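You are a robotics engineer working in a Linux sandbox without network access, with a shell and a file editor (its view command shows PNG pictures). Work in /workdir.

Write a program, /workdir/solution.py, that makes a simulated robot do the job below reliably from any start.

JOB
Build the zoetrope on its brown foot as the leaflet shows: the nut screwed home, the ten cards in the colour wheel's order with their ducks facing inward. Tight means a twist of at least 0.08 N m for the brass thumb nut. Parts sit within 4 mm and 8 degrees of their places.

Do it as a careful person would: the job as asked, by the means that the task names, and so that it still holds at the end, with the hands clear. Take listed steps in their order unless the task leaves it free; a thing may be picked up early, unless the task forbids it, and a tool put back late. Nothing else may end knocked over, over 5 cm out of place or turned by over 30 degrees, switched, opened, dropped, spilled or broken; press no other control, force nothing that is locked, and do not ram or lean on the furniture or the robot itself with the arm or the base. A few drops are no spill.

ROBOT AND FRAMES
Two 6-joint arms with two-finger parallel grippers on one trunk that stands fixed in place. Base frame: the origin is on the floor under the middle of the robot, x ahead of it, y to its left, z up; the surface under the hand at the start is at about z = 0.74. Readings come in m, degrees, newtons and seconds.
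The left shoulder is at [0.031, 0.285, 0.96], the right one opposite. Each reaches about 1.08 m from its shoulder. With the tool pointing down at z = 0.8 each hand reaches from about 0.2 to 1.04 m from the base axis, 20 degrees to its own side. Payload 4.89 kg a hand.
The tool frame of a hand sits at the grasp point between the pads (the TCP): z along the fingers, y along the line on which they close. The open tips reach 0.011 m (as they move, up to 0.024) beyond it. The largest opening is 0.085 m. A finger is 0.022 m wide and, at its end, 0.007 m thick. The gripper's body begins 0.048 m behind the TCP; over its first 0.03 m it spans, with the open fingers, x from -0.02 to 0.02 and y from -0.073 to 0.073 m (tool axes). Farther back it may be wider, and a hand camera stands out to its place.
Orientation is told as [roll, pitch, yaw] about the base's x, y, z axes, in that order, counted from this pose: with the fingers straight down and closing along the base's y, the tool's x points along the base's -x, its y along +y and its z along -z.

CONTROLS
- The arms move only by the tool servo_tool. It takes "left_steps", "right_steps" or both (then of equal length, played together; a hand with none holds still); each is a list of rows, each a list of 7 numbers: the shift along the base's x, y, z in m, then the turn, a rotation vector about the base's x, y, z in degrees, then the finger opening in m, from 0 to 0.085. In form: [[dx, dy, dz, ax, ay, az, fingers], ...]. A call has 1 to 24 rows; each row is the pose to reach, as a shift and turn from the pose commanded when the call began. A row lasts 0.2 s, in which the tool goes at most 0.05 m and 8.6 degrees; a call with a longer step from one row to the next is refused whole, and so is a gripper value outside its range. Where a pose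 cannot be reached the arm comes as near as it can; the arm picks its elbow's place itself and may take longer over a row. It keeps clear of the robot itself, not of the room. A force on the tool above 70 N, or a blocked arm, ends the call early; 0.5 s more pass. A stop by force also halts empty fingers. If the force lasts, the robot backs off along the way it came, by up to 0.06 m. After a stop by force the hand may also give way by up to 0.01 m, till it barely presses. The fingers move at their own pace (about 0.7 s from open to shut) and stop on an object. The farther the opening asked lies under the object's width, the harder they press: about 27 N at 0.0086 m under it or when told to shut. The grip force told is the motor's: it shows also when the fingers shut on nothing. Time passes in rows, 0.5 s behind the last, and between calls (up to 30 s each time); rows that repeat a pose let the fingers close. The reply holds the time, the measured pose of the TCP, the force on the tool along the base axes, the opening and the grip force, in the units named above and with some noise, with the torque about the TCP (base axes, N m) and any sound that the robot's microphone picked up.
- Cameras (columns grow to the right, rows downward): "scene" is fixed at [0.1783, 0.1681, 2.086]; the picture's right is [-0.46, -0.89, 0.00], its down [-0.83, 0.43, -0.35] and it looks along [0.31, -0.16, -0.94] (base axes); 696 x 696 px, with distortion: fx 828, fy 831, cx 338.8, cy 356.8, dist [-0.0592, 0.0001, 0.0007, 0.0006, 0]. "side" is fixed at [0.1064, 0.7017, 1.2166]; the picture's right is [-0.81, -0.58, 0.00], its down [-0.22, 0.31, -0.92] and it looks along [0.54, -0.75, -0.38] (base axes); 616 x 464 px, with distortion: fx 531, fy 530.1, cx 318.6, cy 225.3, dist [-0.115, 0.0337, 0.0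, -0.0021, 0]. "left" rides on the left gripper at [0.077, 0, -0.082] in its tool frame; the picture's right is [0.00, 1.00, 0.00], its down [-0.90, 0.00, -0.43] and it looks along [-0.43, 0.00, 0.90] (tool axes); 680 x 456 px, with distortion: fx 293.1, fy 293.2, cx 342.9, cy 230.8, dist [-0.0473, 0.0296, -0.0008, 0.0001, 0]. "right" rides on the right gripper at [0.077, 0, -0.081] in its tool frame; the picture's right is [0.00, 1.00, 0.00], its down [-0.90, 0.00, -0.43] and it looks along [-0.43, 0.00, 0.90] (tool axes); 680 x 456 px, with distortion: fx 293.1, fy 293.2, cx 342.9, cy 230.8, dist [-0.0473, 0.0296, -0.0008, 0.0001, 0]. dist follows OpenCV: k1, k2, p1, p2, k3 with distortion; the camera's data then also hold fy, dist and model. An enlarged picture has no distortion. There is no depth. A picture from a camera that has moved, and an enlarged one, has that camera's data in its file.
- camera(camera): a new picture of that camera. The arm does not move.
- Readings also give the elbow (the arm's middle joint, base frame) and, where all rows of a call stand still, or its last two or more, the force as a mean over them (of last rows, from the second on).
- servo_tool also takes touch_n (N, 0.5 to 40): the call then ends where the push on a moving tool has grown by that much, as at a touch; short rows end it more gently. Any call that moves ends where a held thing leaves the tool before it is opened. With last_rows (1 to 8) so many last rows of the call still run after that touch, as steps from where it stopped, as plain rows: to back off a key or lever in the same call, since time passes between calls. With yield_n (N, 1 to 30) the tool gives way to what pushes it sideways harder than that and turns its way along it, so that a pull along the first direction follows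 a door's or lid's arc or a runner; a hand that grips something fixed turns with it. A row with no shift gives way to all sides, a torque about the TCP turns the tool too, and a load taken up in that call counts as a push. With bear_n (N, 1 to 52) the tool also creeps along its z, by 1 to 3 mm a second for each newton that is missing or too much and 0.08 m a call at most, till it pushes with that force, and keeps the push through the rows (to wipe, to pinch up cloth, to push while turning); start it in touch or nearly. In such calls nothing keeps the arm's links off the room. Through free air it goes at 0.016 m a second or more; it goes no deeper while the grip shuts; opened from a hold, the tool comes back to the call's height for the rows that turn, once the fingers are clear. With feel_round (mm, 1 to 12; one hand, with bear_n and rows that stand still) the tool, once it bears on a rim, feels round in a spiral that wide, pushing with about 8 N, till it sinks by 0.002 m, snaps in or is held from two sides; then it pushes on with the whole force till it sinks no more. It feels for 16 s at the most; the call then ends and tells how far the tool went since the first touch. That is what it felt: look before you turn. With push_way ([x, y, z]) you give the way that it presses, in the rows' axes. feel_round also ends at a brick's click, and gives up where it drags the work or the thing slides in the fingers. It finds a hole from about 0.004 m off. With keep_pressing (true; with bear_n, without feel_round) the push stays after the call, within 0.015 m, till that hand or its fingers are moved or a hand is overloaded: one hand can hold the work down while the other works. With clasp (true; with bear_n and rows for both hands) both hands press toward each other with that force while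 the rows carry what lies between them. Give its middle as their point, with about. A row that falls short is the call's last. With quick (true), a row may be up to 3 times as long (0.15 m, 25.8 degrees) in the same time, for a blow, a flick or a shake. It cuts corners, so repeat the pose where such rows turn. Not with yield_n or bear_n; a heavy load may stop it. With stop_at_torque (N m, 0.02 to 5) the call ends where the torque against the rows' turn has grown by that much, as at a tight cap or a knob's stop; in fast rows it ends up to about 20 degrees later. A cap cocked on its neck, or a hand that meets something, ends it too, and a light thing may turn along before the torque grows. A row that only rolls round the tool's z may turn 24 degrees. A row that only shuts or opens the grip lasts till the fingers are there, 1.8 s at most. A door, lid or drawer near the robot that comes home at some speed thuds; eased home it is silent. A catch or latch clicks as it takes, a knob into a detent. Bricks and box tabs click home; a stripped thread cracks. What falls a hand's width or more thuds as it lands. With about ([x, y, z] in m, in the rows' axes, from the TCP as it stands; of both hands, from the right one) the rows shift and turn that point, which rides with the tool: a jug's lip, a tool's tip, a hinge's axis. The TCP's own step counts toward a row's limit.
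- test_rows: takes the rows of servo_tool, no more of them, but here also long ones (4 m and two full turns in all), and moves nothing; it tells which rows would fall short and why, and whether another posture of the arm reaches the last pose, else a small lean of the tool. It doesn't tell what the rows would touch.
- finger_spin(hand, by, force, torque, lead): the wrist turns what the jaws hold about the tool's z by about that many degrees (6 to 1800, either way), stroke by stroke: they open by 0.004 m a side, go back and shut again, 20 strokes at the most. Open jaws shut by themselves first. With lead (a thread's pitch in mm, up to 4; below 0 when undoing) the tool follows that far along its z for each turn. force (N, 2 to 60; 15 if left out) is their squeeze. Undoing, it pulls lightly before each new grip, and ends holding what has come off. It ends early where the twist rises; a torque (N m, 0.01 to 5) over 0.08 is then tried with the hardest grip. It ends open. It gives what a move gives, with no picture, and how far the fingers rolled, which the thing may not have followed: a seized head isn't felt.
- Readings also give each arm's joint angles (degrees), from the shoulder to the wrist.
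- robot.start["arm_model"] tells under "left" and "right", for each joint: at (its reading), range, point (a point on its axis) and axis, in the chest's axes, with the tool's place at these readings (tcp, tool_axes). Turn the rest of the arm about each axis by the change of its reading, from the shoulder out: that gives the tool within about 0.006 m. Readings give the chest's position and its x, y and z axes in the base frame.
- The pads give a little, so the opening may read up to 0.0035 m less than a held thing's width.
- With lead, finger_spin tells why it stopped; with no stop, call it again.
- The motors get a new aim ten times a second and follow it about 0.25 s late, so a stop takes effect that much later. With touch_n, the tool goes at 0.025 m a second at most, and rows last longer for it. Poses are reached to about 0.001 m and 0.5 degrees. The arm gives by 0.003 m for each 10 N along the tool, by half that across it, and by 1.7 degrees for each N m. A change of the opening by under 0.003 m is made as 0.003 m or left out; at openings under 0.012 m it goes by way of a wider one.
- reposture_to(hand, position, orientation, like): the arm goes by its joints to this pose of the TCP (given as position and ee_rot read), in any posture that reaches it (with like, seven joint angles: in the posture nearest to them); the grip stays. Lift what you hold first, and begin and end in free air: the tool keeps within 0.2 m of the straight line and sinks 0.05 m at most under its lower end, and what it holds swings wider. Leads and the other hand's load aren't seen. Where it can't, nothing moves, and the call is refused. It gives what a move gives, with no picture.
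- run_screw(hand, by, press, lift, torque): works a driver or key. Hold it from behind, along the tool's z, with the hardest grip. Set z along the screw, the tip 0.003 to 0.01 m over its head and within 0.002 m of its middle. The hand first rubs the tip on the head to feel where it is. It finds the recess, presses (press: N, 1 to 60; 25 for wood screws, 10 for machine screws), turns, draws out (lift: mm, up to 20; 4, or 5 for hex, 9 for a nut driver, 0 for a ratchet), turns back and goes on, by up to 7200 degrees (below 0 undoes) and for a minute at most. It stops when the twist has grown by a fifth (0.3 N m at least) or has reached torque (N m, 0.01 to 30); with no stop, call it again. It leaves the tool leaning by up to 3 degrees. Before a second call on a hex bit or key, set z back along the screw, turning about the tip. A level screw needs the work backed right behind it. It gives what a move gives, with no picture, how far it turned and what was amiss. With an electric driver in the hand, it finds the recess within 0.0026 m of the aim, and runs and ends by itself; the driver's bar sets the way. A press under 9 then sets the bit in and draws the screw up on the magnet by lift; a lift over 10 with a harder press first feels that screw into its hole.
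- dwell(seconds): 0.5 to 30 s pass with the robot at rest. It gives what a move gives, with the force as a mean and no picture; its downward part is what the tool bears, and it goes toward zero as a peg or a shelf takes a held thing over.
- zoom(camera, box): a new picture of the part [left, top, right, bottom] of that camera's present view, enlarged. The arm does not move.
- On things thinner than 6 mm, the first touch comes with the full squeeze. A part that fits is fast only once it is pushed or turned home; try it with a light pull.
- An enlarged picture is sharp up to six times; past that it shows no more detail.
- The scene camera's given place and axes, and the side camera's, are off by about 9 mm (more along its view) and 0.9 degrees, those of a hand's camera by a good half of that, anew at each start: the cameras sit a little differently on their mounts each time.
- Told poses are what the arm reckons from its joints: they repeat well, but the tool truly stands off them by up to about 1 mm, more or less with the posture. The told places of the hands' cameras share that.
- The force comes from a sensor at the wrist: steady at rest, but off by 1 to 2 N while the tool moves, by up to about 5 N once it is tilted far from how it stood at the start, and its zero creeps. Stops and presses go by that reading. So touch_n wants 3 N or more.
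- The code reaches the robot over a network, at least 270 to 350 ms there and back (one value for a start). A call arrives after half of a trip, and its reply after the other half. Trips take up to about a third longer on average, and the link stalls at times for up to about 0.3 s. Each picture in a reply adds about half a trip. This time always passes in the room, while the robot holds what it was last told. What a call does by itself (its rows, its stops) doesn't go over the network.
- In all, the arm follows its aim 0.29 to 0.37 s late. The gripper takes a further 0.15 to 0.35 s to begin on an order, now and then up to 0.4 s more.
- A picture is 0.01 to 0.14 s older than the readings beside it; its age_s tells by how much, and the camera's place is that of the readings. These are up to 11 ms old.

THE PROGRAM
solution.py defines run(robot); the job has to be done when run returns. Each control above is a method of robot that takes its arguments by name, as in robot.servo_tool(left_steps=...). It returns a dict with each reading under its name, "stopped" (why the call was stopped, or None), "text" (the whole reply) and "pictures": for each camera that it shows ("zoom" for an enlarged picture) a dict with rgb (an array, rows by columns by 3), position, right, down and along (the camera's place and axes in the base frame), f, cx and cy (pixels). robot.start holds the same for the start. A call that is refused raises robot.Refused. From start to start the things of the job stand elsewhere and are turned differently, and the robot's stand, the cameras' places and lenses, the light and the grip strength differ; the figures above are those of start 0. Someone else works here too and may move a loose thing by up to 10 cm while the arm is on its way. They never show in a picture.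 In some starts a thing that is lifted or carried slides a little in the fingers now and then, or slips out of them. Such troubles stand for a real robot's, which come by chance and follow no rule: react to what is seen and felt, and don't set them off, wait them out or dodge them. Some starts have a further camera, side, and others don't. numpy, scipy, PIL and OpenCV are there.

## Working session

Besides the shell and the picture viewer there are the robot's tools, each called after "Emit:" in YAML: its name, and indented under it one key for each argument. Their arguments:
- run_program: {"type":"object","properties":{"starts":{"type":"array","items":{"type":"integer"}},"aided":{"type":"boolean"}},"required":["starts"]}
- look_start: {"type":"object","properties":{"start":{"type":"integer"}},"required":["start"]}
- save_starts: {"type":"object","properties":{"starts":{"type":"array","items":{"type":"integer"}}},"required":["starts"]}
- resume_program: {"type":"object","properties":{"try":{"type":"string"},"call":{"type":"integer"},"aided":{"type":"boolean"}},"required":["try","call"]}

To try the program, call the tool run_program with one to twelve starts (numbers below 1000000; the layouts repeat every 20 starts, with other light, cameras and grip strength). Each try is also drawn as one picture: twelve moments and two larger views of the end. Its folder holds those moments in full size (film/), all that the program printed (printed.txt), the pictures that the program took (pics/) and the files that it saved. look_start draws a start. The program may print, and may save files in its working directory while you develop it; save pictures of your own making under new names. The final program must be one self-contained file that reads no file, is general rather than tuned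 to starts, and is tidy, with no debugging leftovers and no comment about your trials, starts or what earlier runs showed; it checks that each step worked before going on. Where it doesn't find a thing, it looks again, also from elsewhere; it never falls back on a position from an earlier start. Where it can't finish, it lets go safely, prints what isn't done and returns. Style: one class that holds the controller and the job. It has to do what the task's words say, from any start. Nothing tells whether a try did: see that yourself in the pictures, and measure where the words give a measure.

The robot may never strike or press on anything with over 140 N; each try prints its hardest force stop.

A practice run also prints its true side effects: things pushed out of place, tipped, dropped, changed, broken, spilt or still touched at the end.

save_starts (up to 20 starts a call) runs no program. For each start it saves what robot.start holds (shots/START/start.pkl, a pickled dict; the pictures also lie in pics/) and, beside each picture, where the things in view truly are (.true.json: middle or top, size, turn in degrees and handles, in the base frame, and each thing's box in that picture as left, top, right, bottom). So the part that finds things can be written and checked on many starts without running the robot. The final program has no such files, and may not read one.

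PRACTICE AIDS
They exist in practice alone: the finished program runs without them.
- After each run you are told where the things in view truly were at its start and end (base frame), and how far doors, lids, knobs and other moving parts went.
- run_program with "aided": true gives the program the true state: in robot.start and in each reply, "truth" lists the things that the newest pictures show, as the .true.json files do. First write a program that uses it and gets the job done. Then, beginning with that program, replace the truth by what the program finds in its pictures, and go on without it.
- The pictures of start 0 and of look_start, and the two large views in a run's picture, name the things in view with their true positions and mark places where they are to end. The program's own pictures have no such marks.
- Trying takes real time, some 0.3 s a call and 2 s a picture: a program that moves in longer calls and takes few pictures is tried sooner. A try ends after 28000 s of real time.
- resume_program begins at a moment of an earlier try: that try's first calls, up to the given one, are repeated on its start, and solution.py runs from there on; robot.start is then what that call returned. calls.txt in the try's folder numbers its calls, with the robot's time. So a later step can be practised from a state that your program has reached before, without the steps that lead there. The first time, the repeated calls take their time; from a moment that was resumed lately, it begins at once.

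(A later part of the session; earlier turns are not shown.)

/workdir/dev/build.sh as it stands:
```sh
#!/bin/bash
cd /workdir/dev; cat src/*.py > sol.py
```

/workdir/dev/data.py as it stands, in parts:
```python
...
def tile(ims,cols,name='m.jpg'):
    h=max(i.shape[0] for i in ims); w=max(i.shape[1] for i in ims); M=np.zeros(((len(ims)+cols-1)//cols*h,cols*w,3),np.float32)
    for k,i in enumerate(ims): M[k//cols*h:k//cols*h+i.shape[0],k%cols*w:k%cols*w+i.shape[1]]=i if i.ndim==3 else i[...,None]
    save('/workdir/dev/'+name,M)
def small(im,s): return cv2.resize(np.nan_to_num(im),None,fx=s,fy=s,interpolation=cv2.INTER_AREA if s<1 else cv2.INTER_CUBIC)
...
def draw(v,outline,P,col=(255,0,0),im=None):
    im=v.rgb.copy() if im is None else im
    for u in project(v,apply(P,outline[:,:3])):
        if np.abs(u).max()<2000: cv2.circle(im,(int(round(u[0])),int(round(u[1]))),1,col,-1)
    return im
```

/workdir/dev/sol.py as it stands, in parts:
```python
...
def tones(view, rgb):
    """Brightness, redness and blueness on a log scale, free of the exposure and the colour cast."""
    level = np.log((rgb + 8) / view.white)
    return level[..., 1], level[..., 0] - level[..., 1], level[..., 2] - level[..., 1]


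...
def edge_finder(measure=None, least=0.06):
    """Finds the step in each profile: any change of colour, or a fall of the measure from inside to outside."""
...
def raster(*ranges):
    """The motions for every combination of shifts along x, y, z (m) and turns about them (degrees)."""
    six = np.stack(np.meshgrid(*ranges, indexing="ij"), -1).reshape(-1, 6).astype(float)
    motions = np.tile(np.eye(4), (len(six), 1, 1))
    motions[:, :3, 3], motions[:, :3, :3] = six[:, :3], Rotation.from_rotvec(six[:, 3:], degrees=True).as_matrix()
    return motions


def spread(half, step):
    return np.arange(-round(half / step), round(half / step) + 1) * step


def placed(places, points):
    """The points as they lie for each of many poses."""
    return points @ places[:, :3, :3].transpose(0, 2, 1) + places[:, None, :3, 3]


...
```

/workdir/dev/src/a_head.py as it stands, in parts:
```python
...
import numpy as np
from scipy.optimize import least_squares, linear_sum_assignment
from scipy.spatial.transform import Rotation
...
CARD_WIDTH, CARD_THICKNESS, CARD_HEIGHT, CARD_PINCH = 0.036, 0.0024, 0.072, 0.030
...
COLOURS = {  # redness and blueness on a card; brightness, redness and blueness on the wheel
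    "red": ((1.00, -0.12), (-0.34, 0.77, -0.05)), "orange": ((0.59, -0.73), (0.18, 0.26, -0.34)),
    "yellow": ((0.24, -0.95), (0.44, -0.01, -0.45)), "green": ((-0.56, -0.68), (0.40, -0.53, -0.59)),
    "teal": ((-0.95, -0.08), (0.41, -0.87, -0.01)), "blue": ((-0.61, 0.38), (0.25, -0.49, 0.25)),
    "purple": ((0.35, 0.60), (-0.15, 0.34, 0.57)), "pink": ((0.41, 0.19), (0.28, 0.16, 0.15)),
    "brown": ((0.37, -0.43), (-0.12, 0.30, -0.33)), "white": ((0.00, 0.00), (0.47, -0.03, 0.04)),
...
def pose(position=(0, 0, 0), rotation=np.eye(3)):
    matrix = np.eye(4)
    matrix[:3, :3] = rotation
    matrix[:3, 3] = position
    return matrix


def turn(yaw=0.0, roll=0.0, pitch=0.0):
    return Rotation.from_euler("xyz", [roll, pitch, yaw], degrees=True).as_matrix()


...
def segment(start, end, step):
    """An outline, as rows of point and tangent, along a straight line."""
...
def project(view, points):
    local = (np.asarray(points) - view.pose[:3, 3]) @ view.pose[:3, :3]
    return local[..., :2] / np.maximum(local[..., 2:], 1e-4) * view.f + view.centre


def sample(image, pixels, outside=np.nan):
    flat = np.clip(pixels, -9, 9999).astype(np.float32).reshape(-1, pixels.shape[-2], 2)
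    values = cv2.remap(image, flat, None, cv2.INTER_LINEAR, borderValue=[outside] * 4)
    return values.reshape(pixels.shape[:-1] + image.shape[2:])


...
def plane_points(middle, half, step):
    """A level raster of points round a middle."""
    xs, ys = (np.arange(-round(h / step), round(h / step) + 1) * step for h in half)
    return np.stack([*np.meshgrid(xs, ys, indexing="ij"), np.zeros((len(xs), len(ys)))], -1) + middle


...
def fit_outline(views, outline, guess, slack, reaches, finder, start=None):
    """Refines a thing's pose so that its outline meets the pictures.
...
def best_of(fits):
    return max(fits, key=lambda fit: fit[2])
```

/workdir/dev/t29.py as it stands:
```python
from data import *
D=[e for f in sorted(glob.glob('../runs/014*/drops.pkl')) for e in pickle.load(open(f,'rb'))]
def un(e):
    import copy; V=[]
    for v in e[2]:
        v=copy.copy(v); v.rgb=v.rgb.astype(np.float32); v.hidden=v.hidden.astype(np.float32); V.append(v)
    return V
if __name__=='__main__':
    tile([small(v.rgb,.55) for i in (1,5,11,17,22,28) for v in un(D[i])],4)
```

View /workdir/dev/m.jpg

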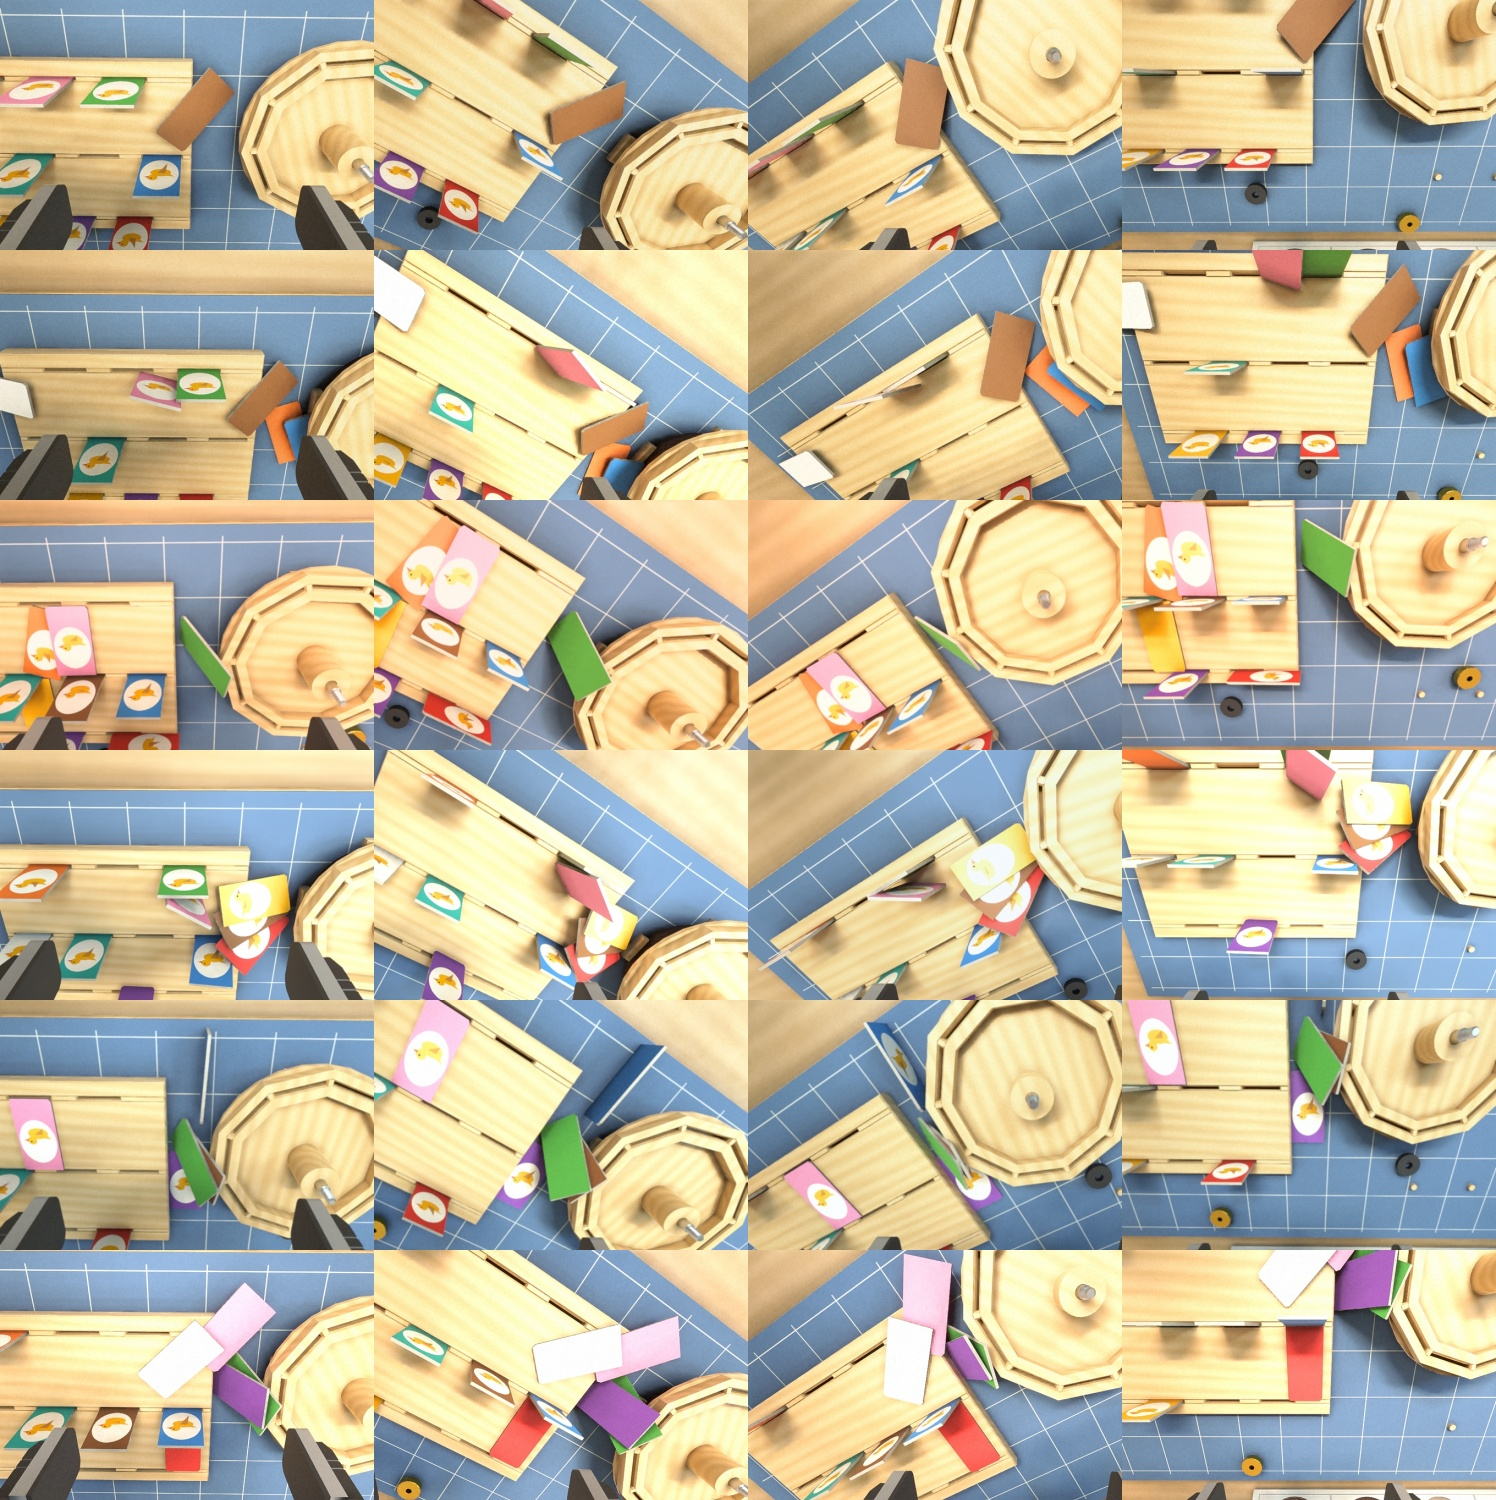

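```bash
cd /workdir/dev; cat > src/a_search.py <<'E'


# ---------------------------------------------------------------- a card that has fallen

CARD_MIDDLE = pose([0, 0, CARD_HEIGHT / 2])


def card_likeness(view, colour):
    """How well each pixel suits a card's colour, however pale; colours that fill the view count for little."""
    light, red, blue = tones(view, cv2.GaussianBlur(view.rgb, (0, 0), 1.0))
    known = np.array(COLOURS[colour][0])
    share = np.clip((red * known[0] + blue * known[1]) / (known @ known + 1e-6), 0.5, 1.3)
    like = np.exp(-((red - share * known[0]) ** 2 + (blue - share * known[1]) ** 2) / 0.2 ** 2)
    bins = tuple(np.clip((tone + 2) / step, 0, 59).astype(int) for tone, step in ((light, 0.15), (red, 0.07), (blue, 0.07)))
    counts = np.zeros((60, 60, 60))
    np.add.at(counts, bins, 1.0 / like.size)
    common = uniform_filter(counts, 3)[bins] * 27
    return (like / (1 + (common / 0.06) ** 2) * (1 - view.hidden)).astype(np.float32)


def card_rim(inset=0.0, step=0.004):
    """A card's edges round its middle."""
    corners = np.array([[-1, 0, -1], [-1, 0, 1], [1, 0, 1], [1, 0, -1]]) * [CARD_WIDTH / 2 - inset, 0, CARD_HEIGHT / 2 - inset]
    return np.vstack([segment(corners[k - 1], corners[k], step) for k in range(4)])


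def card_scores(views, images, places):
    """How well the card's colour ends at its edges, for each of many poses of its middle."""
    inside, outside = card_rim(0.004, 0.007)[:, :3], card_rim(-0.005, 0.009)[:, :3]
    inside = inside[np.abs(inside[:, 2]) > 0.02]
    total = 0.0
    for view, image in zip(views, images):
        sight = places[:, :3, 3] - view.pose[:3, 3]
        facing = np.abs((sight * places[:, :3, 1]).sum(1)) / np.linalg.norm(sight, axis=1)
        within, round_it = (sample(image, project(view, placed(places, points)), 0.0).mean(1) for points in (inside, outside))
        total = total + np.sqrt(facing) * (within - round_it)
    return total / len(views)


def search_card(views, colour, middle):
    """The pose of the middle of a card that lies anyhow near a place, and how well it matches."""
    sharp = [card_likeness(view, colour) for view in views]
    soft, blurred = ([cv2.GaussianBlur(image, (0, 0), size * view.f / 0.25) for view, image in zip(views, sharp)]
                     for size in (0.003, 0.01))
    points = np.concatenate([plane_points(np.r_[middle[:2], z], (0.18, 0.18), 0.006) for z in np.arange(0, 0.09, 0.012)])
    votes = sum(np.sqrt(sample(image, project(view, points), 0.0)) for view, image in zip(views, blurred)).ravel()
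    points = points.reshape(-1, 3)
    turns = np.array([pose(rotation=turn(yaw, roll) @ turn(pitch=spin)) for roll in range(0, 91, 18)
                      for yaw in range(0, 360, 20 if roll < 70 else 45 if roll < 90 else 360) for spin in range(0, 180, 20)])
    shifts = raster(*[spread(0.012, 0.012)] * 3, 0, 0, 0)
    fits = []
    for _ in range(3):
        peak = points[votes.argmax()]
        votes[np.linalg.norm((points - peak) * [1, 1, 0.4], axis=1) < 0.025] = 0
        places = (pose(peak) @ shifts[:, None] @ turns).reshape(-1, 4, 4)
        scores = np.concatenate([card_scores(views, soft, batch) for batch in np.array_split(places, 8)])
        for place in places[np.argsort(-scores)[:60:6]]:
            for size in (1.0, 1.0, 0.6, 0.6, 0.3, 0.3):
                trials = place @ raster(*np.outer(size * np.array([0.005] * 3 + [10] * 3), [0, -1, 1]))
                place = trials[card_scores(views, soft if size > 0.5 else sharp, trials).argmax()]
            place, _, share = fit_outline(views, card_rim(step=0.002), place, [0.004] * 3 + [8] * 3,
                                          (0.004, 0.003, 0.002, 0.002), edge_finder())
            fits.append((place, share, share * card_scores(views, sharp, place[None])[0]))
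    return best_of(fits)
E
sed -i 's/^from scipy.optimize/from scipy.ndimage import uniform_filter\nfrom scipy.optimize/' src/a_head.py; ./build.sh; cat > t30.py <<'E'
from t29 import *
import time,sys
ims=[]; idx=[int(a) for a in sys.argv[1:]] or range(len(D)); R={}
for i in idx:
    e=D[i]; V=un(e); t0=time.time(); P,s,sc=search_card(V,e[0],e[1]); t=e[3]
    err=np.linalg.norm(P[:3,3]-t['p'])*1000; tl=np.degrees(np.arccos(abs(P[2,2]))); tt=min(t['tilt'],180-t['tilt'])
    bad=err>3.5 or abs(tl-tt)>6; R[i]=P
    print(i,e[0],'err %.1f tilt %.0f/%d share %.2f score %.2f'%(err,tl,tt,s,sc),'BAD'*bool(bad),end=' | ' if i%2==0 else '\n')
    if bad: ims+=[small(draw(v,card_rim(),P),.4) for v in V[:2]]+[small(card_likeness(v,e[0])*255,.4) for v in V[:2]]
print(time.time()-t0); pickle.dump(R,open('R.pkl','wb'))
if ims: tile(ims[:32],4)
E
python t30.py
```

```text
0 yellow err 41.0 tilt 89/0 share 0.41 score 0.08 BAD | 1 brown err 0.9 tilt 75/75 share 0.81 score 0.44 
2 orange err 60.3 tilt 75/90 share 0.82 score 0.40 BAD | 3 blue err 9.2 tilt 89/83 share 0.45 score 0.13 BAD
4 white err 1.6 tilt 69/69 share 0.91 score 0.23  | 5 pink err 158.2 tilt 65/12 share 0.47 score 0.04 BAD
6 red err 8.4 tilt 88/90 share 0.46 score 0.11 BAD | 7 pink err 30.9 tilt 47/12 share 0.24 score 0.04 BAD
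8 orange err 13.8 tilt 63/1 share 0.23 score 0.07 BAD | 9 yellow err 3.1 tilt 90/90 share 0.73 score 0.27 
10 teal err 3.2 tilt 4/3 share 0.50 score 0.12  | 11 green err 1.5 tilt 42/43 share 0.88 score 0.45 
12 brown err 5.2 tilt 2/0 share 0.64 score 0.13 BAD | 13 purple err 0.9 tilt 1/2 share 0.69 score 0.25 
14 teal err 12.9 tilt 1/0 share 0.39 score 0.06 BAD | 15 red err 0.7 tilt 29/29 share 0.78 score 0.46 
16 yellow err 8.9 tilt 74/67 share 0.25 score 0.06 BAD | 17 pink err 4.4 tilt 10/10 share 0.58 score 0.13 BAD
18 purple err 5.2 tilt 88/90 share 0.57 score 0.11 BAD | 19 pink err 1.7 tilt 90/90 share 0.82 score 0.71 
20 blue err 129.5 tilt 60/90 share 0.34 score 0.05 BAD | 21 brown err 1.1 tilt 23/24 share 0.90 score 0.40 
22 green err 1.0 tilt 44/43 share 0.71 score 0.40  | 23 white err 1.7 tilt 89/90 share 0.95 score 0.36 
24 red err 1.3 tilt 89/90 share 0.73 score 0.57  | 25 green err 1.0 tilt 40/40 share 0.87 score 0.53 
26 purple err 4.1 tilt 33/33 share 0.66 score 0.32 BAD | 27 pink err 2.1 tilt 0/0 share 0.75 score 0.26 
28 white err 1.6 tilt 87/87 share 0.96 score 0.30  | 29 teal err 1.0 tilt 45/46 share 0.83 score 0.51 
2.402911901473999
```

```bash
cd /workdir; ls; ls dev dev/src; wc -l dev/src/*; cat dev/build.sh; cat solution.py
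```

```text
dev
pics
runs
shots
solution.py
start0
dev:
C.pkl
D.pkl
R.pkl
__pycache__
base.py
base2.py
build.sh
calls.py
cams9.pkl
d1.txt
d2.txt
data.py
dump.py
dump2.py
harness.py
lean.py
m.jpg
m2.jpg
mont.py
nut.py
o1.png
o16.png
o3.png
scene_0.jpg
scene_12.jpg
scene_18.jpg
scene_6.jpg
set2_221.pkl
set2_222.pkl
set2_223.pkl
set2_224.pkl
set2_226.pkl
set2_228.pkl
set2_230.pkl
set2_233.pkl
set2_238.pkl
set_221.pkl
set_222.pkl
set_223.pkl
set_224.pkl
set_226.pkl
set_228.pkl
set_229.pkl
set_230.pkl
set_231.pkl
set_233.pkl
set_238.pkl
sheet.py
side_0.jpg
side_12.jpg
side_18.jpg
side_6.jpg
slides.py
sol.py
sol012.py
src
src_old
t1.py
t10.py
t11.py
t12.py
t13.py
t14.py
t15.py
t16.py
t17.py
t18.py
t19.py
t2.py
t20.py
t21.py
t22.py
t23.py
t24.py
t25.py
t26.py
t27.py
t28.py
t29.py
t3.py
t30.py
t4.py
t5.py
t6.py
t7.py
t8.py
t9.py
tr.py
vis.py

dev/src:
a_head.py
a_parts.py
a_search.py
b_robot.py
c_job.py
  245 dev/src/a_head.py
  274 dev/src/a_parts.py
   64 dev/src/a_search.py
  302 dev/src/b_robot.py
  628 dev/src/c_job.py
 1513 total
#!/bin/bash
cd /workdir/dev; cat src/*.py > sol.py
import sys, traceback, pickle, copy
sys.path.insert(0,'/workdir/dev')
from sol import *
from harness import Rec, Dropper
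np.set_printoptions(precision=4,suppress=True,linewidth=200)
def pk(v):
    v=copy.copy(v); v.rgb=v.rgb.astype(np.uint8); v.hidden=v.hidden.astype(np.uint8); return v
class Z(Zoetrope):
    def build(self):
        self.set_up(); self.read_rack()
        self.travel("right", self.within_reach("right", tool_pose([0.09, -0.2, 0.23])))
        self.survey.append(self.look("right")); self.take_stock(); self.view_spindle("right")
        for name in ("bead","disc"):
            self.mount_part(name); self.done.append(name)
        self.watch_from("left")
        # edge squeeze
        t=self.rack["pink"]@tool_pose([0,0,.072-.015+tip_reach(.036)],-90)
        self.opening["right"]=.046; self.travel("right",shifted(t,.03*UP)); self.move("right",t,step=.005,touch_n=4)
        for o in (.034,.032,.030,0.0):
            self.set_fingers("right",o); print('edge',o,self.width("right"),self.state["right_finger_force"])
        self.state=self.robot.dwell(seconds=2); print(self.state['text'][-300:])
        self.set_fingers("right",.046); self.move("right",shifted(t,.04*UP))
        data=[]
        for colour in self.rng.permutation(list(COLOURS))[:6]:
            if not self.take_card(colour): print('no card',colour); continue
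            self.dropper.hand="right"; n=self.dropper.left=int(self.rng.integers(5,26))
            guess=pose(self.axis+DRUM*UP,turn(-90)); outside=shifted(slot_pose(guess,-90),.028*UP+.02*heading(-90))
            self.move("right",self.tool("right")@pose([0,0,-.016]),step=.005,settle=0)
            tool=outside@inverse(self.held["right"]); self.travel("right",tool,tool[2,3]+.028,settle=2,apart=.15)
            if self.dropper.left is not None: self.play("right",[self.tool("right")]*12)
            lost=self.tool("right")[:3,3]*[1,1,0]; self.set_fingers("right",.018); self.opening["right"]=WIDE
            V=[]
            for off,yaw in (((-.13,0),0),((-.03,-.11),30),((-.03,.11),-30),((0.03,0),0)):
                self.travel("right",self.within_reach("right",self.viewpoint("right",lost+[*off,.27],yaw)),.19,settle=2,apart=.15)
                v=self.look("right"); V.append(pk(self.close_up("right",v,lost,.12)))
            F=self.robot.truth; C=np.array(F['bearing bead']['centre'])-self.axis; C[2]=.756
            T=[{**t,'p':np.array(t['centre'])-C} for t in self.robot.now if t['name']=='picture card']
            t=T[list(COLOURS).index(colour)] if len(T)==10 else None
            print('DROP',colour,n,(lost*1000).round(),len(T),t and ((t['p']*1000).round(),t['yaw'],t['tilt'],t['foot_top_z']))
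            data.append((str(colour),lost,V,t,T,dict(self.rack))); pickle.dump(data,open('drops.pkl','wb'))
def run(robot):
    keep=sys.stdout; sys.stdout=open('dbg.txt','w',buffering=1); msg='ok'
    d=Dropper(robot); r=Rec(d); z=Z(r); z.dropper=d; z.rng=np.random.default_rng(int(abs(r.start['left_position'][0])*1e6+abs(r.start['right_position'][1])*1e4))
    try: z.run()
    except Exception as e: traceback.print_exc(file=sys.stdout); msg=repr(e)
    r.save(); sys.stdout=keep; print(msg, z.done[-1:])
```

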